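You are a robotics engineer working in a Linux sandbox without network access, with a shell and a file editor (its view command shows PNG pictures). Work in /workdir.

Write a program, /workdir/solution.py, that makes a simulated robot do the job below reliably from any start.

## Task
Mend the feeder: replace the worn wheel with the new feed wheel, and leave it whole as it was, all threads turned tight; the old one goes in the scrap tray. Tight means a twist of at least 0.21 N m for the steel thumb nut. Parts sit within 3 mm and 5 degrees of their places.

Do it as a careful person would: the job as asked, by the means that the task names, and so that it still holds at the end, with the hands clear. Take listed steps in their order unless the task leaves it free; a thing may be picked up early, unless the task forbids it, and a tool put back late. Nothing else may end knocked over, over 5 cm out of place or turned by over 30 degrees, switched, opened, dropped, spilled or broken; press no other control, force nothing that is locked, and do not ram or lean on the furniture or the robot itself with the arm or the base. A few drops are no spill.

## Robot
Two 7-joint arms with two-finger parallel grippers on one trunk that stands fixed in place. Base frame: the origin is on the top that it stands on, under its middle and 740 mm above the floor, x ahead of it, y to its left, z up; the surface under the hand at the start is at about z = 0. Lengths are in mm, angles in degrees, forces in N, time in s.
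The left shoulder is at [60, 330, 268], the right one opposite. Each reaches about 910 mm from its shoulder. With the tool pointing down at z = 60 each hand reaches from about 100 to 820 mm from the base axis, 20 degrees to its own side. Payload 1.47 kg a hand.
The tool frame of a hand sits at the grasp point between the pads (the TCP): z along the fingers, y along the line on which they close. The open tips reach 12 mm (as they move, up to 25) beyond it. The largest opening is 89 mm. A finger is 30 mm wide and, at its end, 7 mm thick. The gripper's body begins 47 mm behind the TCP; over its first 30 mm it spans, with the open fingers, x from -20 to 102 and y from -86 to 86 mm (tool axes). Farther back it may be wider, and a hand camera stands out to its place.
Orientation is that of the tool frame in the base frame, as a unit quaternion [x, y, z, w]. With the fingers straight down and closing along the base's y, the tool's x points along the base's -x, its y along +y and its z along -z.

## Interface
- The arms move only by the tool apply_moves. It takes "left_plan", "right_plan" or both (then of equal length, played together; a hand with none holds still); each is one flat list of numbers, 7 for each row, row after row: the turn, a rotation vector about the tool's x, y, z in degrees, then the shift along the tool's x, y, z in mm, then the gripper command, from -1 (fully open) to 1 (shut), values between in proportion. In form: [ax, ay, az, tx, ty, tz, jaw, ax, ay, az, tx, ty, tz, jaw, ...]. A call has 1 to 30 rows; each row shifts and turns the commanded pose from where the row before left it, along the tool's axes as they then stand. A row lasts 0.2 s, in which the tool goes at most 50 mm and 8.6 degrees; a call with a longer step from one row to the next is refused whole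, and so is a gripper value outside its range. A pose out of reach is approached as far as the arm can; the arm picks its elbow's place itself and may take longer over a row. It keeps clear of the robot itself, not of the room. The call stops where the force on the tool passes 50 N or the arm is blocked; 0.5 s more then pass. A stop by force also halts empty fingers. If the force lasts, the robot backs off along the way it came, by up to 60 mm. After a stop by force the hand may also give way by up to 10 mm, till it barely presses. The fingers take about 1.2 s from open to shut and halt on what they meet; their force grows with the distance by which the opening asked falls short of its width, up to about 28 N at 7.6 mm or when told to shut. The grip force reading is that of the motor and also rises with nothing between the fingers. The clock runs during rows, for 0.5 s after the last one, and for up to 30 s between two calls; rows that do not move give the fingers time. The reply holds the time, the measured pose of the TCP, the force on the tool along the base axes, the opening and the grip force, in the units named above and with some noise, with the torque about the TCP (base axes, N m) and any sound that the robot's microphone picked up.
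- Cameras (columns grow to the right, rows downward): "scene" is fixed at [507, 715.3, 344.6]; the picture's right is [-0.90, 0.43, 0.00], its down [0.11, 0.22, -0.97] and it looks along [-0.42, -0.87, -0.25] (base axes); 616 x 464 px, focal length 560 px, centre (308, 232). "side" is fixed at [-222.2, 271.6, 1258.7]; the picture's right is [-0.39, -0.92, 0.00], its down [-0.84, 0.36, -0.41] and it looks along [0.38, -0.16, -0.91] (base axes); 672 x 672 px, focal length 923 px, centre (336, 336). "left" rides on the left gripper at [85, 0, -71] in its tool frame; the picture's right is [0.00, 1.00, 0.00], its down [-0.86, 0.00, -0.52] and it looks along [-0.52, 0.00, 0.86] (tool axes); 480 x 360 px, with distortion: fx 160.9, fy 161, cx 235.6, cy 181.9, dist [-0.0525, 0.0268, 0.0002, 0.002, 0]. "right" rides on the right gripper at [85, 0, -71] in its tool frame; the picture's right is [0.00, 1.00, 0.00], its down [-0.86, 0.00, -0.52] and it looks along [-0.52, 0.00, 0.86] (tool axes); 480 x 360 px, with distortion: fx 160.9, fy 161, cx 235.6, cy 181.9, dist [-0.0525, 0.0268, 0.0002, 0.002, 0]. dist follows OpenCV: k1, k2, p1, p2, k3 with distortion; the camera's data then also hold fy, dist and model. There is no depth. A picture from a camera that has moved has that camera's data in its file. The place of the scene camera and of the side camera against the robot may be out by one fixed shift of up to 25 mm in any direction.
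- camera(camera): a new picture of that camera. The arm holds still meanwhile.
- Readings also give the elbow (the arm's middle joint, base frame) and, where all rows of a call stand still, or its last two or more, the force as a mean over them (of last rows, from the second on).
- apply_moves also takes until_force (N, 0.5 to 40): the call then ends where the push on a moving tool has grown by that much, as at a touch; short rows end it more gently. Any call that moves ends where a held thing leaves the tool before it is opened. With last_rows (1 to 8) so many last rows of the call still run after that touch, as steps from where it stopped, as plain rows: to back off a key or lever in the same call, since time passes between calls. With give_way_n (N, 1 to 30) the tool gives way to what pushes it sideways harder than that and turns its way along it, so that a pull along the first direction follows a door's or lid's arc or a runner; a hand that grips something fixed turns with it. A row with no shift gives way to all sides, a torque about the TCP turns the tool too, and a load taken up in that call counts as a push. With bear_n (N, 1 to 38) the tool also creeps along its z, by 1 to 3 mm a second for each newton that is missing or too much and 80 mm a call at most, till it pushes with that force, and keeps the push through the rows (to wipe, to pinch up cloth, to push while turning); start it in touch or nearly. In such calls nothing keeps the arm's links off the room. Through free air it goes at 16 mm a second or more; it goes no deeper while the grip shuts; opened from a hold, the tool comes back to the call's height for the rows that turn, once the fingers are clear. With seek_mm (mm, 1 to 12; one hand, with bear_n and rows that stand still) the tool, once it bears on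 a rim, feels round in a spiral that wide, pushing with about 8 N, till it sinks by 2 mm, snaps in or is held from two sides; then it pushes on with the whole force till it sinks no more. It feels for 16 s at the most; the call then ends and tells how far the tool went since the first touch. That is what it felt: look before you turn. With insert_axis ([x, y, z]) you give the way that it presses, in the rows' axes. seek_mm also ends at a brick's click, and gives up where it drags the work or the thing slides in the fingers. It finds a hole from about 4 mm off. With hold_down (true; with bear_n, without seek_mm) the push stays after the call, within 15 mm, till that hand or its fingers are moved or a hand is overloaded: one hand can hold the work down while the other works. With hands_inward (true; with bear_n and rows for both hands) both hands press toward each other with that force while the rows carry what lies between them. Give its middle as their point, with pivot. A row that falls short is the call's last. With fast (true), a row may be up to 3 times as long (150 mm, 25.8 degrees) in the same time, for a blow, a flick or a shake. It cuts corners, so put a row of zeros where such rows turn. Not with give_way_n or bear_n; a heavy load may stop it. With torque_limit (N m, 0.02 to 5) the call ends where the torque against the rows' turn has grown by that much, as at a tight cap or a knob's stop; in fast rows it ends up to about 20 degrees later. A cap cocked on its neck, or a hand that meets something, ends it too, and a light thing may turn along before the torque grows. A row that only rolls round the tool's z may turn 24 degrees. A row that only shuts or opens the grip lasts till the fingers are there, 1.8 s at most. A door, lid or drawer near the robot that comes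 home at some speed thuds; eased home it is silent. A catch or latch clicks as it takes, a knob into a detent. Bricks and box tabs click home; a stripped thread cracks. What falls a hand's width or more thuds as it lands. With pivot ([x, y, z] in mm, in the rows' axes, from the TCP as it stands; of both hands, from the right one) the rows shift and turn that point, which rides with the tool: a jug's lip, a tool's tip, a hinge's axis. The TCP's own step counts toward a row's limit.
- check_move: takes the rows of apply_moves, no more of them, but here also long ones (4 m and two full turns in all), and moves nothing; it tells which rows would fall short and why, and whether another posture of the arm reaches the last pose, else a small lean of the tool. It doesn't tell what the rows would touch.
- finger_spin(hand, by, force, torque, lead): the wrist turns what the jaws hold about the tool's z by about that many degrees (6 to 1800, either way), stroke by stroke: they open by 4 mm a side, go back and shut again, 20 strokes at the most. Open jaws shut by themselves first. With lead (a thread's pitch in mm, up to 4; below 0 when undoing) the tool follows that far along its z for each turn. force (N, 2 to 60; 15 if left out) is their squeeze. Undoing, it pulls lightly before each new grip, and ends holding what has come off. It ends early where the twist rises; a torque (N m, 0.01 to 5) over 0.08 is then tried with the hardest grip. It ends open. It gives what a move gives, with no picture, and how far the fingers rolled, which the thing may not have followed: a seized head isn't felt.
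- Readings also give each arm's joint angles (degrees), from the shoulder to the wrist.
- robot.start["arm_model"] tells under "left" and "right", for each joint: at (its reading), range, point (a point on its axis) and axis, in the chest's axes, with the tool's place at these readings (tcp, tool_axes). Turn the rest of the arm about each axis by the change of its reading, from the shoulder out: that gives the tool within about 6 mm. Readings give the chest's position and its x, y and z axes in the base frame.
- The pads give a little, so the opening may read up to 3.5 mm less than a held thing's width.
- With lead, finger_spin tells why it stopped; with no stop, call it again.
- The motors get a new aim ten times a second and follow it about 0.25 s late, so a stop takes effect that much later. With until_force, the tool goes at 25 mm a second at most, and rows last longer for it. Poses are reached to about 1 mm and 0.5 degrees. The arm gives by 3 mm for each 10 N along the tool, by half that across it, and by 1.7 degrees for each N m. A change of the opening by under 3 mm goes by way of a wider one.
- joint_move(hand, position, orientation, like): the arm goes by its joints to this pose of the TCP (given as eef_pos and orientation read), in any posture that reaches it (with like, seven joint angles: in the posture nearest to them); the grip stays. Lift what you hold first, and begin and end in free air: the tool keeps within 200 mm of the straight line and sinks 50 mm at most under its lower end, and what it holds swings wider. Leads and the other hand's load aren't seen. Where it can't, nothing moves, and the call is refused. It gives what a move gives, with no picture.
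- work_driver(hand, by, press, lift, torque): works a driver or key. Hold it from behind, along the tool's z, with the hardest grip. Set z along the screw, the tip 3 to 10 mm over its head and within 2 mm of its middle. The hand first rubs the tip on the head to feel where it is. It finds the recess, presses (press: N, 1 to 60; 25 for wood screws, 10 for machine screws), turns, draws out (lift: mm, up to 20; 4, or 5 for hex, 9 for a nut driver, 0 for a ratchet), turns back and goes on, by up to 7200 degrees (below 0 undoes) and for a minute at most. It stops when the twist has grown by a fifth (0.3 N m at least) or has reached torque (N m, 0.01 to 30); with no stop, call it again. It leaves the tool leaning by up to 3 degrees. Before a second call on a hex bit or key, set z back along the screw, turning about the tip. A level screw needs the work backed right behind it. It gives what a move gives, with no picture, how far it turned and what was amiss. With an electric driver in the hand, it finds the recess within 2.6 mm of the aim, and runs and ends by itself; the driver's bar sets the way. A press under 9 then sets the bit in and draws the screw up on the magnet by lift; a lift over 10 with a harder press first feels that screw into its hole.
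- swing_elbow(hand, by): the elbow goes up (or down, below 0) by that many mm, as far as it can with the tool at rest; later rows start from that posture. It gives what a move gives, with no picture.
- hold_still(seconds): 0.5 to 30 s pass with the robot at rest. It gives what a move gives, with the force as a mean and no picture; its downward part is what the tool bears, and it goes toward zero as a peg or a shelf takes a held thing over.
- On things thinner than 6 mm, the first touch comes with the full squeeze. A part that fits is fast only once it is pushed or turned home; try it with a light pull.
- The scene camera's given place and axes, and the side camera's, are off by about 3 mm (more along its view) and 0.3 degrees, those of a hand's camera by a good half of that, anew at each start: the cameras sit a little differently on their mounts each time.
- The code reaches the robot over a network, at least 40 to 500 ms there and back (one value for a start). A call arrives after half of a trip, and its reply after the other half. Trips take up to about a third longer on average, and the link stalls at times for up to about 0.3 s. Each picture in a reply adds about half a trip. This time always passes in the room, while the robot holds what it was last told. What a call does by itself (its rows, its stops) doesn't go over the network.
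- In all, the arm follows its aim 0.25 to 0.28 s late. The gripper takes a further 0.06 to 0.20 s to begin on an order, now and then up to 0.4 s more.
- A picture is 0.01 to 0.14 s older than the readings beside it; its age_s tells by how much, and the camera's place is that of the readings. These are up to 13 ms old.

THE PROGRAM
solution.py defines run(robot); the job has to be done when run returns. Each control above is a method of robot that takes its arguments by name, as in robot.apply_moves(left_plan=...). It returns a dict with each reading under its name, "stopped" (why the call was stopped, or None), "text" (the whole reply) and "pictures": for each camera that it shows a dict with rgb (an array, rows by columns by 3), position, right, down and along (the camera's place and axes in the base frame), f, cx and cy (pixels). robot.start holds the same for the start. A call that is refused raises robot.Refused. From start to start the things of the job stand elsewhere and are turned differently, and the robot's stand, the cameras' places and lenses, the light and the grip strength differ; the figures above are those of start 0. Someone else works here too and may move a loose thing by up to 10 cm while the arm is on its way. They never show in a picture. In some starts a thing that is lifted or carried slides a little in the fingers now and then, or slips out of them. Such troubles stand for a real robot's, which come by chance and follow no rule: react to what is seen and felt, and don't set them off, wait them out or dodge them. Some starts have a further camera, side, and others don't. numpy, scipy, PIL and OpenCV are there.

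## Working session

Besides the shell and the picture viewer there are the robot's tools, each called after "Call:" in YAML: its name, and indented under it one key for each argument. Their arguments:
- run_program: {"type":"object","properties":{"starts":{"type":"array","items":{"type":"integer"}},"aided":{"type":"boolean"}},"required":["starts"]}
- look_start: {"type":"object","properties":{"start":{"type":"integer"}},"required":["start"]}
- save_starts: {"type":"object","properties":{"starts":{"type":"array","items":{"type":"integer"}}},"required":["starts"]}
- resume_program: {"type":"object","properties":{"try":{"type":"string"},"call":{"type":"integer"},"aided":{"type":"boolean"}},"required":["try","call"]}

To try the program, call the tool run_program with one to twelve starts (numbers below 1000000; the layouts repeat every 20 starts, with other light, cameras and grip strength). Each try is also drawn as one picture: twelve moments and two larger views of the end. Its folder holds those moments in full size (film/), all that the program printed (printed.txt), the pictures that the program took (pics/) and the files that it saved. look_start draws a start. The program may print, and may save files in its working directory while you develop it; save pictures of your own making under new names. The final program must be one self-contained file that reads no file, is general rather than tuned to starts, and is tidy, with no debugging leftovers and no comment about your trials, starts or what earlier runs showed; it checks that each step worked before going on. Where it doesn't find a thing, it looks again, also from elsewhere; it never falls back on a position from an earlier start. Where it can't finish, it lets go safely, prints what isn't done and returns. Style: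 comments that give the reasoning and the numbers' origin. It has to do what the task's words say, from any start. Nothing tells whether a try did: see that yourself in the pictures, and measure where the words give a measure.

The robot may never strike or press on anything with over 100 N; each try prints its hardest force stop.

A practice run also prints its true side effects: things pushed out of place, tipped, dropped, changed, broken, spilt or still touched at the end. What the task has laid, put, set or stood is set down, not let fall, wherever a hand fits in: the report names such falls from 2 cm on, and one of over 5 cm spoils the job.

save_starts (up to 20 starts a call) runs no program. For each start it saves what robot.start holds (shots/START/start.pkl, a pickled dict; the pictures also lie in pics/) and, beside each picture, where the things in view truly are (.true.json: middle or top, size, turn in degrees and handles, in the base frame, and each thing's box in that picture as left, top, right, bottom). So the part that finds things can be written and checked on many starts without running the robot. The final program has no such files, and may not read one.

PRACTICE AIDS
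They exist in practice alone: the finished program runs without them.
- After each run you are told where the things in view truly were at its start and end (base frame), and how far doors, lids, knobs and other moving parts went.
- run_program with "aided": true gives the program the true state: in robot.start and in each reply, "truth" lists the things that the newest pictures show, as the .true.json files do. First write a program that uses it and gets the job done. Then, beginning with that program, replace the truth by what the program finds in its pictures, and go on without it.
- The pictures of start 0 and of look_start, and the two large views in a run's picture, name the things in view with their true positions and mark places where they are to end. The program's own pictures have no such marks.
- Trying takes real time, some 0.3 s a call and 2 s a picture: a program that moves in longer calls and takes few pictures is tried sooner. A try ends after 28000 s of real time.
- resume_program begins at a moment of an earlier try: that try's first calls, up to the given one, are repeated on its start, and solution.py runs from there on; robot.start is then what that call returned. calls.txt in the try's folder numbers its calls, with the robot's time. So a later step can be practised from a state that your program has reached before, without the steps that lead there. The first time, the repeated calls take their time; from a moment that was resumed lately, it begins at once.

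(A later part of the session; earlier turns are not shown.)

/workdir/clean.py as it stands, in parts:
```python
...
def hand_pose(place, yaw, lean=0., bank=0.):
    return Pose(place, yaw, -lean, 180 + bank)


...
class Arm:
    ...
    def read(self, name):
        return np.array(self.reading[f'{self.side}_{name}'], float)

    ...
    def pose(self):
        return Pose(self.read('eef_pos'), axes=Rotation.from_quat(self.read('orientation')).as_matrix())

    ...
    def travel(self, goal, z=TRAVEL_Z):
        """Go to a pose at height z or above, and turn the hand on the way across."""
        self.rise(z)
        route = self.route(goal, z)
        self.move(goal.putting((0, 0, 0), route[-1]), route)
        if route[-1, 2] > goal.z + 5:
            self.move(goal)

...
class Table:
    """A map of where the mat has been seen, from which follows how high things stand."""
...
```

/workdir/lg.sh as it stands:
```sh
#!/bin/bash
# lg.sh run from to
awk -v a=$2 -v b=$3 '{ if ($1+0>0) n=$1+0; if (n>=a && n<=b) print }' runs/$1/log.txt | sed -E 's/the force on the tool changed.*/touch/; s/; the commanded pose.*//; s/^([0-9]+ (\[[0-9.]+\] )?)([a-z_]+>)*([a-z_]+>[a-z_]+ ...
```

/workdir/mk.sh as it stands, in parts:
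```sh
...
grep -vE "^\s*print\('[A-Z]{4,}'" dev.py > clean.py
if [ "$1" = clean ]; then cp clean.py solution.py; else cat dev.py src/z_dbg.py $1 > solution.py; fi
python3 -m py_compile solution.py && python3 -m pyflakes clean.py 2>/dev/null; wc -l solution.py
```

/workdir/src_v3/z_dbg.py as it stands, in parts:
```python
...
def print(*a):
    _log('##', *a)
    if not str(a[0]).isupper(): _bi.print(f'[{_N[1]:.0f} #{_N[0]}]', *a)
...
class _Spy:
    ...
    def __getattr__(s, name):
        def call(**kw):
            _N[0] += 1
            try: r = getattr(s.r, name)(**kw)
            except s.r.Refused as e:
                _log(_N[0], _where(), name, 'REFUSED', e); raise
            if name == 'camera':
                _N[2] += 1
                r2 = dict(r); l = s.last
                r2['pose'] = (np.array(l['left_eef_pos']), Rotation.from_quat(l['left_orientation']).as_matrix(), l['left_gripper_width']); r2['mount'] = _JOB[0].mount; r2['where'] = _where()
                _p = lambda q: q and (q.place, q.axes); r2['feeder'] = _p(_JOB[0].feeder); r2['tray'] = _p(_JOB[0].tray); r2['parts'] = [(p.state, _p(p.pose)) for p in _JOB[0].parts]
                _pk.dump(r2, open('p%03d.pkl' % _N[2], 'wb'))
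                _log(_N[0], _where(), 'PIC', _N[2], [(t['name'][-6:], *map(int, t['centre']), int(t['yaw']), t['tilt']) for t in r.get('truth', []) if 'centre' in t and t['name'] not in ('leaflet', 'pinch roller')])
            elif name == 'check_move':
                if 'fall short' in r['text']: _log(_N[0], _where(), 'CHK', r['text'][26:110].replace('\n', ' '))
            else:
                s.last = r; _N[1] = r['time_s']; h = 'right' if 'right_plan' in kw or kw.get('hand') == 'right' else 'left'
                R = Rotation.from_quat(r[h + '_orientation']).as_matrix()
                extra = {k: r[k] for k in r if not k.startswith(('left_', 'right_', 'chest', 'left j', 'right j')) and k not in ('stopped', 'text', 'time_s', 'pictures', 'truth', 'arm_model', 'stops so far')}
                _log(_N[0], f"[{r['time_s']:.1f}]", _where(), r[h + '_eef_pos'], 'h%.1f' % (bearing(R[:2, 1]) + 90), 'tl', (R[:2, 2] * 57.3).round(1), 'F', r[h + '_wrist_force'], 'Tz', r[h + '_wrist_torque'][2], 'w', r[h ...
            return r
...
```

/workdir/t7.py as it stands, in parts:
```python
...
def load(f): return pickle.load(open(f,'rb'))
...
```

```bash
cd /workdir; ./lg.sh 027_start104 484 600 220 | grep -v "PIC\|views_round" | tail -75
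```

```text
484 [831.8] carry_to>travel>move [338.0, 299.6, 170.0] h-17.0 tl [30.2 -9.3] F [-0.9, 0.2, -0.4] Tz -0.03 w 0.0 g 16.1 STOP row 16 (left hand): the held thing left the tool
## Trouble: the part slipped in the fingers.
485 [832.7] recover>jaws [337.8, 299.5, 169.7] h-17.0 tl [30.2 -9.3] F [-0.7, -0.2, 0.2] Tz 0.0 w 0.0 g 15.9  
486 [834.7] recover>unfold>unfold [336.9, 299.0, 350.0] h-16.9 tl [30.  -9.2] F [0.4, 0.2, -0.2] Tz -0.04 w 0.0 g 16.3  
487 [835.9] recover>unfold>unfold [338.0, 299.8, 350.0] h-16.9 tl [30.  -9.2] F [0.2, 0.2, 0.2] Tz 0.0 w 0.0 g 16.1  
488 [838.2] recover>unfold>unfold [290.0, 99.4, 349.8] h0.2 tl [0.1 0. ] F [0.5, 0.0, 1.0] Tz 0.02 w 0.0 g 15.8  
## SEARCH 0.51 41 [(np.float64(0.45), 0, 0), (np.float64(0.47), 50, -1), (np.float64(0.37), 90, -1), (np.float64(0.41), 180, 0)]
## LOCATE second thumb nut [465.83 296.44  13.02] 50 113 0.47
## SEARCH 0.65 46 [(np.float64(0.59), 0, 0), (np.float64(0.62), 50, -1), (np.float64(0.53), 90, -1), (np.float64(0.49), 180, 0)]
## LOCATE second thumb nut [465.7  296.69  13.02] 50 96 0.62
515 [894.1] rescue>travel>move [453.1, 301.8, 169.7] h-23.7 tl [ 44.5 -19.5] F [-1.2, 0.7, 0.5] Tz -0.05 w 41.9 g 0.0  
516 [895.5] reach_round>settle>move [453.4, 301.9, 64.1] h-23.6 tl [ 44.6 -19.5] F [0.4, -0.5, 0.0] Tz 0.0 w 41.9 g 0.0  
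517 [898.7] take>reach_round>feel [454.1, 303.0, 31.2] h-23.6 tl [ 44.5 -19.4] F [-0.5, -0.6, 0.7] Tz 0.01 w 41.9 g 0.1  
518 [899.8] reach_round>settle>move [453.4, 302.1, 31.5] h-23.6 tl [ 44.5 -19.4] F [0.0, -0.1, -0.2] Tz 0.0 w 41.9 g 0.0  
519 [901.6] take>close_on>jaws [453.2, 302.5, 33.4] h-23.5 tl [ 44.6 -19.4] F [0.0, 2.0, 4.6] Tz 0.06 w 10.3 g 27.3  
520 [908.5] rescue>take>feel [453.8, 301.1, 151.3] h-23.6 tl [ 44.5 -19.4] F [0.5, -0.2, -1.3] Tz 0.0 w 10.3 g 27.7  
522 [910.2] travel>rise>move [453.8, 301.2, 169.7] h-23.6 tl [ 44.5 -19.4] F [0.2, 0.6, -0.3] Tz 0.0 w 10.3 g 27.6  
523 [912.6] carry_to>travel>move [271.9, 290.5, 169.8] h-55.6 tl [ 14.6 -21.7] F [1.1, 0.8, -0.5] Tz -0.01 w 10.3 g 28.5  
524 [914.2] park>set_down>move [273.5, 290.3, 70.7] h-55.7 tl [ 15.1 -21.7] F [-0.2, 0.5, -1.3] Tz 0.08 w 10.3 g 27.9  
525 [917.6] park>set_down>feel [274.4, 290.6, 44.4] h-55.7 tl [ 15.1 -21.7] F [0.0, 0.9, 2.4] Tz -0.02 w 10.3 g 28.0 STOP row 13 (left hand): touch
526 [918.8] park>set_down>feel [274.4, 290.6, 44.4] h-55.7 tl [ 15.1 -21.7] F [-0.1, 0.4, 1.1] Tz 0.02 w 10.3 g 27.7 STOP row 2 (left hand): touch
527 [920.4] park>set_down>jaws [274.0, 289.8, 44.4] h-55.7 tl [ 15.1 -21.7] F [-0.7, 1.0, -0.3] Tz 0.01 w 41.7 g 0.0  
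528 [922.1] set_down>rise>move [273.6, 289.9, 170.0] h-55.5 tl [ 15.2 -21.6] F [1.0, 0.7, 0.7] Tz -0.01 w 41.7 g 0.0  
## SEARCH 0.67 93 [(np.float64(0.47), 0, 0), (np.float64(0.51), 50, -1), (np.float64(0.63), 90, -1), (np.float64(0.38), 180, 0)]
## LOCATE second thumb nut [284.86 279.58  12.8 ] 90 38 0.63
540 [941.3] rescue>travel>move [356.1, 335.2, 170.8] h37.9 tl [-22.7 -17.5] F [0.3, -1.1, 0.3] Tz 0.01 w 41.6 g 0.0  
541 [943.1] reach_round>settle>move [307.9, 297.0, 63.2] h38.4 tl [-22.5 -17.7] F [0.6, -0.1, 1.1] Tz 0.0 w 41.6 g 0.0  
542 [946.5] take>reach_round>feel [293.1, 285.6, 30.9] h38.4 tl [-22.5 -17.8] F [-0.3, -0.2, 0.5] Tz 0.0 w 41.6 g 0.1  
543 [948.2] take>close_on>jaws [293.2, 285.9, 31.1] h38.0 tl [-22.6 -17.6] F [1.1, 0.3, 0.5] Tz 0.02 w 26.1 g 28.2  
544 [955.0] rescue>take>feel [340.0, 322.5, 134.9] h37.9 tl [-22.5 -17.6] F [0.6, 0.5, -0.8] Tz 0.02 w 26.1 g 27.3  
545 [956.8] rescue>take>feel [348.5, 328.8, 152.0] h38.0 tl [-22.5 -17.6] F [-1.1, -1.1, 0.0] Tz -0.03 w 26.1 g 28.2  
547 [958.4] travel>rise>move [356.3, 335.9, 170.1] h38.1 tl [-22.6 -17.6] F [-0.4, -0.2, 0.2] Tz 0.0 w 26.1 g 28.0  
548 [962.6] carry_to>travel>move [264.8, 303.9, 170.1] h-55.2 tl [ 27.9 -40. ] F [0.6, 0.6, -0.8] Tz -0.01 w 26.1 g 28.2  
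549 [964.5] park>set_down>move [264.7, 305.5, 60.2] h-55.6 tl [ 27.4 -40.2] F [-0.2, 0.3, 0.2] Tz -0.02 w 26.1 g 28.0  
550 [968.4] park>set_down>feel [264.5, 305.6, 26.2] h-55.7 tl [ 27.4 -40.1] F [-0.3, 0.6, 0.8] Tz 0.02 w 26.1 g 27.6 STOP row 16 (left hand): touch
551 [969.9] park>set_down>feel [264.3, 305.5, 26.2] h-55.6 tl [ 27.5 -40.1] F [-0.8, 1.2, 1.1] Tz 0.0 w 26.1 g 27.5 STOP row 3 (left hand): touch
552 [971.2] park>set_down>jaws [264.3, 305.5, 26.1] h-55.7 tl [ 27.3 -40.1] F [-0.4, -0.9, -0.1] Tz 0.02 w 41.9 g 0.0  
553 [972.9] set_down>rise>move [264.8, 305.5, 170.1] h-55.7 tl [ 27.3 -40. ] F [0.9, -0.3, -0.8] Tz -0.03 w 41.9 g 0.1  
## SEARCH 0.78 174 [(np.float64(0.76), 0, 0), (np.float64(0.6), 50, -1), (np.float64(0.51), 90, -1), (np.float64(0.52), 180, 0)]
## LOCATE second thumb nut [274.04 291.99  11.  ] 0 0 0.76
564 pick_up>choose>reaches CHK : row 3, 4 (row 3: joint 6, 7 at its end (1 is at the shoulder); short by 9.0 mm and
565 pick_up>choose>reaches CHK : row 3, 4, 5 (row 3: joint 6, 7 at its end (1 is at the shoulder); short by 7.0 mm 
566 pick_up>choose>reaches CHK : row 3, 4, 5 (row 3: joint 6, 7 at its end (1 is at the shoulder); short by 11.0 mm
568 [992.3] pick_up>travel>move [273.3, 291.4, 170.5] h50.7 tl [0.  0.3] F [0.4, -0.6, -0.2] Tz 0.02 w 44.5 g 0.9  
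570 [994.5] fetch>pick_up>move [272.3, 291.3, 78.4] h51.2 tl [-0.3  0. ] F [0.3, -0.8, 0.1] Tz 0.03 w 42.2 g 0.0  
572 [996.2] reach_round>settle>move [275.5, 292.7, 50.5] h51.2 tl [-0.1 -0. ] F [-0.4, 0.7, 0.0] Tz 0.01 w 42.2 g 0.0  
573 [997.2] reach_round>settle>move [275.8, 291.8, 48.9] h50.9 tl [ 0.2 -0.2] F [0.1, 1.1, 0.5] Tz -0.01 w 42.2 g 0.0  
574 [998.3] reach_round>settle>move [273.7, 292.2, 48.8] h50.9 tl [ 0.2 -0.2] F [-0.8, 0.9, -1.3] Tz -0.01 w 42.2 g 0.0  
575 [999.3] reach_round>settle>move [275.0, 291.6, 50.4] h50.9 tl [-0.1  0.3] F [0.2, 0.0, -0.8] Tz 0.0 w 42.2 g 0.0  
576 [1001.7] take>reach_round>feel [274.6, 291.8, 28.5] h50.9 tl [-0.1  0.3] F [-0.5, 0.7, -0.7] Tz 0.01 w 42.2 g 0.2  
577 [1003.3] take>close_on>jaws [274.6, 291.9, 28.4] h50.9 tl [-0.1  0.2] F [0.0, -1.0, -0.1] Tz -0.04 w 27.6 g 27.9  
578 [1004.9] pick_up>take>feel [274.8, 292.6, 39.9] h50.9 tl [-0.1  0.3] F [0.2, 0.4, -0.1] Tz -0.01 w 27.6 g 27.9  
579 [1006.7] travel>rise>move [274.1, 292.6, 137.6] h50.9 tl [-0.1  0.3] F [0.6, 0.2, 0.3] Tz 0.01 w 27.6 g 28.0  
580 [1007.9] carry_to>travel>move [270.8, 260.2, 137.5] h63.8 tl [-0.1  0.2] F [0.8, -0.8, -0.2] Tz -0.01 w 27.6 g 27.8  {'left hand out of reach, approached as far as the arm can': 'row 2 (row 2: joint 6, 7 at its end (
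## Trouble: the left arm did not get to [262. 202. 138.]: it fell short.
581 [1008.9] recover>jaws [270.6, 260.2, 137.0] h63.8 tl [-0.1  0.1] F [-0.1, 0.3, -1.0] Tz -0.02 w 27.6 g 27.4  
582 [1010.8] recover>feel [269.2, 262.9, 156.0] h63.8 tl [-0.1  0.1] F [0.7, 0.3, -0.8] Tz -0.01 w 27.6 g 27.9  {'left hand out of reach, approached as far as the arm can': 'row 5 (row 5: joint 6, 7 at its end (1 is at t
## Trouble: the left arm did not get to [271. 260. 170.]: it fell short.
583 [1011.8] recover>jaws [269.1, 262.9, 155.9] h63.8 tl [-0.1  0.1] F [-0.3, -0.4, -0.9] Tz 0.03 w 27.6 g 27.6  
584 [1013.3] recover>feel [269.3, 264.4, 169.5] h63.3 tl [ 0.3 -0.2] F [-0.8, 0.7, -0.5] Tz -0.02 w 27.6 g 27.1  
585 [1014.4] recover>unfold>unfold [269.3, 264.5, 169.4] h63.3 tl [ 0.3 -0.2] F [0.3, -0.2, -0.6] Tz 0.0 w 27.6 g 28.8  {'left hand out of reach, approached as far as the arm can': 'row 1 (row 1: joint 6, 7 at its end (1
586 [1015.4] recover>unfold>unfold [269.7, 266.4, 180.8] h63.2 tl [ 0.3 -0.2] F [-0.7, 0.0, -0.2] Tz 0.01 w 27.6 g 27.9  {'left hand out of reach, approached as far as the arm can': 'row 1 (row 1: joint 6, 7 at its end (
587 recover>unfold>unfold joint_move REFUSED it found no way there; nothing moved
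589 [1017.8] carry_to>travel>move [274.7, 305.0, 179.4] h38.2 tl [ 0.1 -0.3] F [-0.4, 0.1, -0.3] Tz 0.0 w 27.6 g 27.0  
590 [1018.8] carry_to>travel>move [274.3, 304.3, 169.9] h38.3 tl [-0.3  0.1] F [0.0, 0.5, -0.9] Tz 0.03 w 27.6 g 27.9  
591 [1020.8] park>set_down>move [276.1, 306.2, 59.9] h38.3 tl [0.3 0.1] F [-0.8, 0.3, 0.0] Tz 0.0 w 27.6 g 28.0  
592 [1024.6] park>set_down>feel [276.4, 305.7, 28.5] h38.3 tl [0.2 0.1] F [-0.1, 1.0, 0.8] Tz -0.01 w 27.6 g 28.0 STOP row 15 (left hand): touch
593 [1026.0] park>set_down>feel [276.4, 305.7, 28.5] h38.3 tl [0.2 0.1] F [0.3, 0.6, -0.2] Tz 0.01 w 27.6 g 28.0 STOP row 3 (left hand): touch
594 [1027.4] park>set_down>jaws [276.4, 305.7, 28.4] h38.3 tl [0.2 0.1] F [-0.3, -0.9, -0.4] Tz 0.0 w 41.4 g 0.1  
595 [1029.2] set_down>rise>move [275.1, 305.7, 169.9] h38.3 tl [0.2 0.1] F [0.0, -0.4, -0.2] Tz 0.0 w 41.4 g 0.1  
## Trouble: the left arm did not get to [259. 270. 170.]: stopped in row 17 (left hand): the arm was blocked (arm near the robot's body)
598 [1035.9] recover>unfold>unfold [264.1, 281.0, 350.4] h-76.5 tl [0.3 0. ] F [-0.3, 0.2, 0.3] Tz -0.01 w 88.8 g 0.2  
599 [1036.9] recover>unfold>unfold [284.0, 275.4, 350.8] h-76.6 tl [0.2 0. ] F [0.0, 0.3, 0.9] Tz -0.01 w 88.8 g 0.2  
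600 [1041.4] recover>unfold>unfold [290.2, 99.8, 349.8] h-0.2 tl [ 0.2 -0.1] F [0.1, 0.2, 1.6] Tz 0.02 w 88.8 g 0.1  
## Not done: screw on the second thumb nut; tighten the first thumb nut; tighten the second thumb nut.
```

```bash
cd /workdir; grep "CHK" runs/027_start100/log.txt | cut -c1-200 | head -20; head -c 1500 runs/027_start100/calls.txt; python3 - <<'E'
import pickle,glob
last=None
for f in sorted(glob.glob('runs/027_start104/p*.pkl')):
    d=pickle.load(open(f,'rb'))
    t=[t for t in d.get('truth',[]) if t['name']=='leaflet']
    if t and t[0]['centre']!=last: last=t[0]['centre']; print(f,last,d['where'])
print(d.keys())
s=pickle.load(open(glob.glob('shots/*/start.pkl')[0],'rb'))
for j in s['arm_model']['left']['joints'] if 'joints' in s['arm_model']['left'] else s['arm_model']['left']: print(j)
print(s['arm_model']['left'])
E
```

```text
1 1.0 s apply_moves
2 3.3 s apply_moves
3 9.3 s joint_move
4 10.1 s apply_moves
5 10.8 s apply_moves
6 15.1 s joint_move
7 15.9 s apply_moves
8 16.6 s apply_moves
9 16.7 s camera
10 20.4 s apply_moves
11 20.7 s camera
12 24.0 s apply_moves
13 25.4 s apply_moves
14 25.4 s camera
15 29.1 s apply_moves
16 29.1 s camera
17 32.8 s apply_moves
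18 32.9 s camera
19 41.2 s apply_moves
20 42.0 s apply_moves
21 42.7 s apply_moves
22 43.5 s apply_moves
23 44.3 s apply_moves
24 45.0 s apply_moves
25 47.2 s apply_moves
26 47.9 s apply_moves
27 49.3 s apply_moves
28 51.8 s apply_moves
29 53.3 s apply_moves
30 55.9 s apply_moves
31 57.2 s apply_moves
32 59.8 s apply_moves
33 60.9 s apply_moves
34 63.8 s apply_moves
35 65.1 s apply_moves
36 67.7 s apply_moves
37 69.3 s apply_moves
38 72.0 s apply_moves
39 73.2 s apply_moves
40 75.7 s apply_moves
41 77.1 s apply_moves
42 79.9 s apply_moves
43 80.6 s apply_moves
44 81.4 s apply_moves
45 82.1 s apply_moves
46 82.9 s apply_moves
47 84.0 s apply_moves
48 86.6 s apply_moves
49 88.2 s apply_moves
50 90.9 s apply_moves
51 91.7 s apply_moves
52 92.5 s apply_moves
53 93.2 s apply_moves
54 94.0 s apply_moves
55 95.3 s apply_moves
56 98.0 s apply_moves
57 99.1 s apply_moves
58 101.7 s apply_moves
59 102.5 s apply_moves
60 103.2 s apply_moves
61 104.0 s apply_moves
62 104.8 s apply_moves
63 106.3 s apply_moves
64 108.9 s apply_moves
65 110.4 s apply_moves
66 113.0 s apply_moves
67 113.7 s apply_moves
68 114.9 s apply_moves
69 117.5 s apply_moves
70 118.6 runs/027_start104/p001.pkl [525.0, 117.0, 133.0] survey>overviews>look_from>look
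runs/027_start104/p052.pkl [532.0, 113.0, 133.0] screw_on>start_thread>fetch>locate>views_round>look
dict_keys(['stopped', 'text', 'taken', 'truth', 'pictures', 'pose', 'mount', 'where', 'feeder', 'tray', 'parts'])
at
range
point
axis
slides
tcp
tool_axes
{'at': [-78.87, -17.96, 45.22, 104.91, 12.64, 88.04, 144.47], 'range': [[-175.0, 175.0], [-116.0, 118.0], [-175.0, 175.0], [-3.0, 181.0], [-175.0, 175.0], [-95.0, 178.0], [-175.0, 175.0]], 'point': [[60.0, 330.0, 0.0], [60.0, 330.0, 0.0], [42.6, 241.3, 278.8], [85.9, 268.7, 290.2], [376.5, 455.3, 353.8], [376.5, 455.3, 353.8], [438.3, 499.4, 256.7]], 'axis': [[0.0, 0.0, -1.0], [-0.9812, 0.193, 0.0], [0.0595, 0.3026, -0.9513], [-0.5608, 0.7985, 0.2189], [-0.8133, -0.5807, 0.0348], [-0.5811, 0.8138, 0.0003], [0.0007, 0.0001, 1.0]], 'slides': [False, False, False, False, False, False, False], 'tcp': [438.2, 499.4, 107.0], 'tool_axes': [[-1.0, 0.0, 0.0007], [0.0, 1.0, -0.0001], [-0.0007, -0.0001, -1.0]]}
```

```bash
cd /workdir; python3 - <<'E'
s=open('src/z_dbg.py').read()
s=s.replace("""'g', r[h + '_grasp_force'], ""","""'g', r[h + '_grasp_force'], 'J', ','.join('%.0f' % j for j in r[h + '_joint angles']), """)
s=s.replace("'arm_model', 'stops so far')","'arm_model', 'stops so far', 'head pan, tilt')")
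open('src/z_dbg.py','w').write(s)
E
cat src/z_probe.py; cat > src/z_p1.py <<'E'

def run(robot):
    np.set_printoptions(precision=1, suppress=True, linewidth=250)
    arm = Arm(robot, 'left', Table())
    def show(s): _bi.print(s, arm.pose.place, round(arm.pose.yaw), arm.read('joint angles'), arm.read('elbow'), arm.reading['time_s'])
    show('start')
    arm.jaw = 1 - 2 * 42 / 89
    arm.travel(hand_pose((274, 292, 170), 0)); show('upright')
    for k in range(3):
        arm.reading = robot.swing_elbow(hand='left', by=150); show('swung'); _bi.print(arm.reading['text'][:200])
    arm.travel(hand_pose((274, 292, 170), 50)); show('yaw50')
    arm.travel(hand_pose((262, 202, 137), 88)); show('stud')
    arm.reading = robot.swing_elbow(hand='left', by=150); show('swung')
E
./mk.sh src/z_p1.py
```

```text
def run(robot):
    arm=Arm(robot,'left'); wheel=feeder_parts()[-1]
    for xy in ((58,237),(77,218),(143,317)):
        print(xy)
        for lean in (-20,-30,-38,-45):
            row=''
            for tw in range(-60,61,15):
                g=grip_on(wheel,Pose((*xy,0)),arm.outward(np.array(xy))+tw,lean)
                above = over(g, TRAVEL_Z)
                rows = arm.rows(above, arm.route(above), 60., 20.) + [arm.row(above, g)]
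                t=robot.check_move(**arm.plan(rows))['text']
                import re
                m=re.search(r'short by ([0-9.]+)',t)
                row+=' %5s'%(m.group(1) if 'fall short' in t else 'ok')
            print(lean,row)
1634 solution.py
```

Call:
resume_program:
  try: "027_start104"
  call: 563
  aided: true

```text
start 104: the program crashed; ended at 994 s after 6 calls; force stops 0; side effects: none; picture: runs/028_start104/film.png
truly, at the start (base frame, mm): feeder cover middle [293.0, 130.0, 98.0], turned -90.0 degrees; feed wheel middle [134.0, 77.0, 9.0], turned 125.0 degrees; pinch roller middle [323.0, 130.0, 57.0], turned -90.0 degrees; steel thumb nut middle [262.0, 202.0, 97.0], turned -90.0 degrees; steel thumb nut middle [262.0, 58.0, 97.0], turned -90.0 degrees; worn wheel middle [270.0, 130.0, 57.0], turned -90.0 degrees; scrap tray top [271.0, -101.0, 4.0], turned -82.0 degrees; leaflet middle [525.0, 117.0, 133.0], turned -107.0 degrees; scrap tray middle [271.0, -101.0, 14.0], turned -82.0 degrees
truly, at the end (base frame, mm): feeder cover middle [293.0, 130.0, 98.0], turned -90.0 degrees; feed wheel middle [270.0, 130.0, 57.0], turned -150.0 degrees; pinch roller middle [323.0, 130.0, 57.0], turned -90.0 degrees; steel thumb nut middle [274.0, 291.0, 8.0], turned 12.0 degrees; steel thumb nut middle [262.0, 58.0, 97.0], turned 136.0 degrees; worn wheel middle [275.0, -94.0, 13.0], turned -82.0 degrees; scrap tray top [271.0, -101.0, 4.0], turned -82.0 degrees; leaflet middle [532.0, 113.0, 133.0], turned -108.0 degrees; scrap tray middle [271.0, -101.0, 14.0], turned -82.0 degrees
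start [309.1 311.4 170. ] 36 [ -81.7  -34.1   64.1  139.8 -145.   -61.7  175.1] [ 86.2 176.7 524.3] 985.0
upright [273.3 291.  170.3] 0 [ -69.5  -39.2   55.3  146.5 -144.5  -63.3  140.7] [ 44.6 164.3 514.3] 986.8
swung [273.7 291.3 170.1] 0 [ -30.8  -18.8   32.8  143.1 -167.5  -53.5  173. ] [ 32.4 280.1 558.3] 988.5
time_s: 988.5
left_eef_pos: [273.7, 291.3, 170.1]
left_orientation: [1.0, 0.0, 0.0, 0.0]
left_wrist_force: [0.8, 0.4, 0.3]
left_wrist_torque: [0.01, -0.04, 0.0]
left_gripper_width: 42.6
left_grasp_for
swung [273.6 291.2 170.2] 0 [ -30.9  -18.9   32.9  143.1 -167.4  -53.6  173. ] [ 30.2 276.3 559.4] 989.6
time_s: 989.6
left_eef_pos: [273.6, 291.2, 170.2]
left_orientation: [1.0, -0.001, 0.0, -0.001]
left_wrist_force: [0.2, 0.4, 0.3]
left_wrist_torque: [0.02, -0.02, 0.0]
left_gripper_width: 42.6
left_gra
swung [273.6 291.2 170.2] 0 [ -30.9  -18.9   32.9  143.1 -167.4  -53.6  173. ] [ 30.2 276.3 559.4] 990.7
time_s: 990.7
left_eef_pos: [273.6, 291.2, 170.2]
left_orientation: [1.0, -0.001, 0.0, -0.001]
left_wrist_force: [0.5, 0.7, -0.7]
left_wrist_torque: [-0.01, 0.0, 0.01]
left_gripper_width: 42.6
left_gr
yaw50 [274.2 291.6 170. ] 50 [ -82.1  -54.2   58.4  148.9 -133.9  -73.6  175.3] [ 75.7 103.2 462.7] 992.9
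Traceback (most recent call last):
  File "solution.py", line 1633, in run
    arm.travel(hand_pose((262, 202, 137), 88)); show('stud')
    ~~~~~~~~~~^^^^^^^^^^^^^^^^^^^^^^^^^^^^^^^^
  File "solution.py", line 767, in travel
    self.move(goal.putting((0, 0, 0), route[-1]), route)
    ~~~~~~~~~^^^^^^^^^^^^^^^^^^^^^^^^^^^^^^^^^^^^^^^^^^^
  File "solution.py", line 701, in move
    self.check_arrival(goal.place, self.play(self.rows(self.way(goal, via, 25. if self.load_width else 40.))))
    ~~~~~~~~~~~~~~~~~~^^^^^^^^^^^^^^^^^^^^^^^^^^^^^^^^^^^^^^^^^^^^^^^^^^^^^^^^^^^^^^^^^^^^^^^^^^^^^^^^^^^^^^^^
  File "solution.py", line 697, in check_arrival
    raise Mishap(f'the {self.side} arm did not get to {np.round(place)}: {stopped or "it fell short"}')
<run_path>.Mishap: the left arm did not get to [262. 202. 170.]: it fell short
```

```bash
cd /workdir; ./lg.sh 027_start103 408 424 330 | grep -v "PIC\|views_round"; ./lg.sh 027_start103 535 560 260 | grep -v "PIC\|views_round"; echo; ./lg.sh 027_start101 312 324 200
```

```text
408 [639.4] take>close_on>jaws [259.4, 396.7, 28.7] h18.5 tl [-0.2  0.1] F [-0.4, -0.4, 0.8] Tz -0.02 w 25.4 g 21.3  
409 [640.6] pick_up>take>feel [259.8, 395.8, 40.1] h18.5 tl [-0.2  0.1] F [0.6, -0.7, -0.6] Tz -0.02 w 25.4 g 20.7  
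410 [642.4] travel>rise>move [257.4, 394.7, 170.3] h18.5 tl [-0.2  0.1] F [0.5, 0.6, 0.3] Tz 0.01 w 25.4 g 21.4  
411 [645.6] carry_to>travel>move [111.0, 202.9, 168.2] h52.0 tl [0.  0.3] F [-1.4, 1.1, 0.1] Tz -0.01 w 25.4 g 21.4  
412 [646.5] lower_to_pin>settle>move [112.7, 203.3, 139.1] h52.4 tl [ 0.3 -0.3] F [0.0, 0.1, -0.8] Tz 0.02 w 25.4 g 20.8  
413 [647.3] lower_to_pin>settle>move [112.9, 202.1, 139.1] h52.0 tl [0.  0.3] F [0.3, -0.4, -0.3] Tz 0.05 w 25.4 g 21.1  
414 [648.2] lower_to_pin>settle>move [111.0, 203.9, 138.6] h52.0 tl [ 0.2 -0.1] F [-0.8, 0.0, -0.1] Tz 0.01 w 25.4 g 21.0  
415 [648.9] lower_to_pin>settle>move [112.0, 203.1, 138.3] h51.8 tl [ 0.1 -0.2] F [1.0, 0.7, -0.5] Tz -0.01 w 25.4 g 21.1  
416 [650.5] start_thread>lower_to_pin>feel [112.5, 203.2, 133.4] h52.0 tl [-0.3 -0.2] F [0.3, 1.0, -0.8] Tz -0.01 w 25.4 g 20.8  
417 [651.3] lower_to_pin>settle>move [112.5, 203.2, 133.4] h52.0 tl [-0.3 -0.2] F [-0.7, -0.3, -1.3] Tz 0.04 w 25.4 g 20.8  {'left hand out of reach, approached as far as the arm can': "row 1 (row 1: the arm would meet the robot's body; short by 5.0 mm and 0.0 degrees)"}
418 [652.0] lower_to_pin>settle>move [112.5, 203.2, 133.4] h52.0 tl [-0.3 -0.2] F [0.9, -0.6, -0.8] Tz 0.02 w 25.4 g 21.5  {'left hand out of reach, approached as far as the arm can': "row 1 (row 1: the arm would meet the robot's body; short by 5.0 mm and 0.0 degrees)"}
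419 [652.8] lower_to_pin>settle>move [112.5, 203.2, 133.4] h52.0 tl [-0.3 -0.2] F [0.1, 0.0, -1.3] Tz -0.01 w 25.4 g 21.4  {'left hand out of reach, approached as far as the arm can': "row 1 (row 1: the arm would meet the robot's body; short by 4.0 mm and 0.0 degrees)"}
420 [653.6] lower_to_pin>settle>move [112.5, 203.2, 133.4] h52.0 tl [-0.3 -0.2] F [0.2, 0.9, -1.5] Tz 0.04 w 25.4 g 21.1  {'left hand out of reach, approached as far as the arm can': "row 1 (row 1: the arm would meet the robot's body; short by 5.0 mm and 0.0 degrees)"}
421 [656.7] screw_on>start_thread>feel [112.5, 203.2, 133.4] h52.0 tl [-0.3 -0.2] F [0.2, -0.7, -0.8] Tz 0.02 w 25.4 g 21.2  
## Trouble: the left arm did not get to [112. 203. 121.]: it fell short.
422 [657.5] recover>jaws [112.5, 203.2, 133.4] h52.0 tl [-0.3 -0.2] F [-0.3, 0.6, -0.6] Tz 0.01 w 25.4 g 21.1  
423 [659.7] recover>feel [112.4, 203.2, 169.9] h52.0 tl [-0.3 -0.2] F [-0.1, 0.6, -0.8] Tz 0.02 w 25.4 g 20.4  
535 [824.5] take>reach_round>feel [259.8, 246.4, 28.9] h31.7 tl [-0.2  0.2] F [-0.1, 0.6, -0.9] Tz -0.01 w 42.4 g 0.0  
536 [825.7] take>close_on>jaws [259.7, 246.4, 28.9] h31.7 tl [-0.1  0.2] F [-0.2, -0.1, 0.9] Tz 0.0 w 27.2 g 20.9  
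537 [826.9] pick_up>take>feel [260.2, 246.2, 40.6] h31.7 tl [0.1 0.1] F [0.4, 0.3, -1.4] Tz 0.01 w 27.2 g 21.0  
538 [828.6] travel>rise>move [260.5, 245.7, 169.4] h31.7 tl [-0.1  0.2] F [-0.4, -0.4, -0.1] Tz -0.01 w 27.2 g 20.5  
539 [830.8] carry_to>travel>move [111.1, 203.4, 170.4] h52.0 tl [ 0.  -0.4] F [0.6, 0.5, -0.4] Tz -0.01 w 27.2 g 20.7  
540 [831.8] lower_to_pin>settle>move [112.9, 203.0, 139.9] h52.5 tl [0.  0.3] F [0.3, -1.5, 0.2] Tz -0.01 w 27.2 g 21.1  
541 [832.8] lower_to_pin>settle>move [112.0, 202.9, 137.6] h52.0 tl [ 0.1 -0.1] F [0.9, -0.5, -1.2] Tz -0.01 w 27.2 g 20.9  
542 [833.6] lower_to_pin>settle>move [111.2, 202.7, 139.2] h52.0 tl [0.1 0.1] F [0.1, -0.4, -0.2] Tz 0.0 w 27.2 g 20.8  
543 [836.1] start_thread>lower_to_pin>feel [110.7, 201.6, 129.4] h52.0 tl [0.1 0.1] F [0.0, 0.4, -0.1] Tz 0.0 w 27.2 g 21.1  
544 [836.8] lower_to_pin>settle>move [111.2, 203.8, 128.2] h51.8 tl [0.1 0.1] F [-0.6, 0.0, -0.9] Tz -0.01 w 27.2 g 21.0  
545 [837.6] lower_to_pin>settle>move [112.5, 203.1, 129.2] h52.5 tl [ 0.2 -0.1] F [-0.8, -0.6, -0.7] Tz 0.02 w 27.2 g 19.9  
546 [839.3] screw_on>start_thread>feel [113.2, 203.3, 125.4] h52.2 tl [ 0.2 -0.1] F [0.8, -1.0, -0.8] Tz -0.08 w 26.8 g 20.3 STOP row 6 (left hand): touch
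547 [840.5] screw_on>start_thread>feel [113.2, 203.3, 125.4] h52.2 tl [0.1 0.1] F [0.1, 0.0, 0.6] Tz -0.08 w 26.8 g 20.7 STOP row 3 (left hand): touch
548 [845.3] screw_on>start_thread>seek [113.6, 204.1, 124.0] h49.8 tl [-0.2 -0.9] F [2.1, 2.2, -0.8] Tz -0.12 w 26.5 g 20.7 STOP row 3 (left hand): it sank and bears again, or is held from two sides
549 [848.3] screw_on>start_thread [111.0, 202.4, 122.7] h169.8 tl [-0.9 -0.7] F [-8.1, -4.9, 2.8] Tz 0.02 w 25.9 g 21.0  
550 [849.3] screw_on>start_thread>feel [111.0, 202.4, 122.7] h169.8 tl [-1.  -0.7] F [-2.7, -1.3, 1.7] Tz -0.03 w 25.9 g 20.5 STOP row 2 (left hand): touch
551 [850.5] stroke>grip_nut>jaws [112.7, 202.9, 122.8] h169.8 tl [-0.4 -0.7] F [0.7, -0.3, 0.0] Tz -0.01 w 35.8 g 0.0  
552 [853.2] screw_on>stroke>grip_nut [112.5, 203.5, 121.7] h53.0 tl [-0.2 -1. ] F [0.2, -0.3, 0.4] Tz 0.01 w 35.8 g 0.0  
553 [854.0] grip_nut>settle>move [111.8, 202.2, 124.3] h51.7 tl [0.2 0.2] F [0.3, -0.6, 0.3] Tz -0.01 w 35.8 g 0.0  
554 [855.2] grip_nut>close_on>jaws [112.0, 202.0, 124.4] h51.7 tl [0.1 0. ] F [0.8, -1.2, 0.3] Tz 0.01 w 27.5 g 21.0  
555 [857.9] screw_on>stroke [112.0, 201.9, 123.2] h171.7 tl [-0.1  0. ] F [-0.9, 0.4, 0.2] Tz 0.0 w 27.5 g 21.1  
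556 [859.1] stroke>grip_nut>jaws [112.0, 201.9, 123.3] h171.7 tl [-0.1  0. ] F [0.1, 0.3, 0.4] Tz -0.02 w 35.5 g 0.0  
557 [861.8] screw_on>stroke>grip_nut [112.9, 201.8, 123.0] h52.4 tl [-0.3  0. ] F [0.2, 0.4, 0.3] Tz -0.04 w 35.5 g 0.0  
558 [862.6] grip_nut>settle>move [111.0, 202.8, 122.7] h51.7 tl [0.2 0.1] F [-0.8, -0.8, -0.1] Tz -0.02 w 35.5 g 0.1  
559 [863.8] grip_nut>close_on>jaws [112.1, 202.3, 123.0] h51.8 tl [ 0.4 -0.1] F [3.2, -2.2, -0.1] Tz -0.02 w 27.6 g 21.0  
560 [866.3] screw_on>stroke [111.6, 202.0, 121.6] h172.0 tl [ 0.3 -0. ] F [3.5, -2.3, 1.6] Tz -0.01 w 27.6 g 20.9  

312 put_on>sits>look PIC 30 [(' cover', 231, 502, 14, 45, 0), (' wheel', 270, 180, 57, -150, 0), ('collar', 155, 139, 9, -153, 0), ('collar', 323, 180, 75, -90, 0), ('mb nut', 275, 379, 8, -101, 0), (
## CHECK feed wheel [0.27 0.45 0.35] 0.0 0.78
314 [686.4] pick_up>travel>move [154.4, 140.3, 171.3] h266.8 tl [ 0.2 -0.1] F [0.3, 1.0, -0.4] Tz -0.01 w 35.6 g 0.0  
315 pick_up>still_there>look PIC 31 [(' cover', 231, 502, 14, 45, 0), (' wheel', 270, 180, 57, -150, 0), ('collar', 155, 139, 9, -153, 0), ('collar', 323, 180, 75, -90, 0), ('mb nut', 275, 379, 8, -10
316 [689.4] fetch>pick_up>move [157.0, 140.6, 78.0] h267.1 tl [-0.2  0.2] F [0.4, -0.5, -0.7] Tz -0.02 w 35.4 g 0.1  
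317 pick_up>still_there>look PIC 32 [(' cover', 231, 502, 14, 45, 0), (' wheel', 270, 180, 57, -150, 0), ('collar', 155, 139, 9, -153, 0), ('collar', 323, 180, 75, -90, 0), ('mb nut', 275, 379, 8, -10
318 [691.8] reach_round>settle>move [154.2, 138.9, 51.8] h267.1 tl [0.  0.2] F [0.8, 0.1, -0.6] Tz 0.05 w 35.4 g 0.0  
319 [693.2] reach_round>settle>move [156.1, 140.1, 51.0] h267.1 tl [0. 0.] F [-0.3, 0.1, -0.2] Tz 0.02 w 35.7 g 0.0  
320 [695.9] take>reach_round>feel [155.1, 139.9, 28.1] h267.0 tl [0. 0.] F [0.3, 0.1, -0.3] Tz 0.01 w 35.7 g 0.1  
321 [697.8] take>close_on>jaws [155.0, 139.9, 28.1] h267.0 tl [0. 0.] F [0.0, -0.1, -0.1] Tz -0.02 w 0.0 g 20.6  
## Trouble: the fingers did not close on the collar.
322 [699.5] recover>jaws [155.0, 139.9, 28.1] h267.0 tl [0. 0.] F [-0.3, 0.2, 1.0] Tz -0.01 w 12.0 g 0.1  
323 [706.3] recover>feel [155.4, 141.4, 169.7] h267.0 tl [ 0.1 -0.2] F [0.6, 0.1, -0.5] Tz 0.04 w 12.0 g 0.1  
324 [708.4] recover>unfold>unfold [153.3, 140.7, 349.5] h267.0 tl [ 0.1 -0.2] F [0.1, -0.4, 0.3] Tz 0.02 w 12.0 g 0.0  
```

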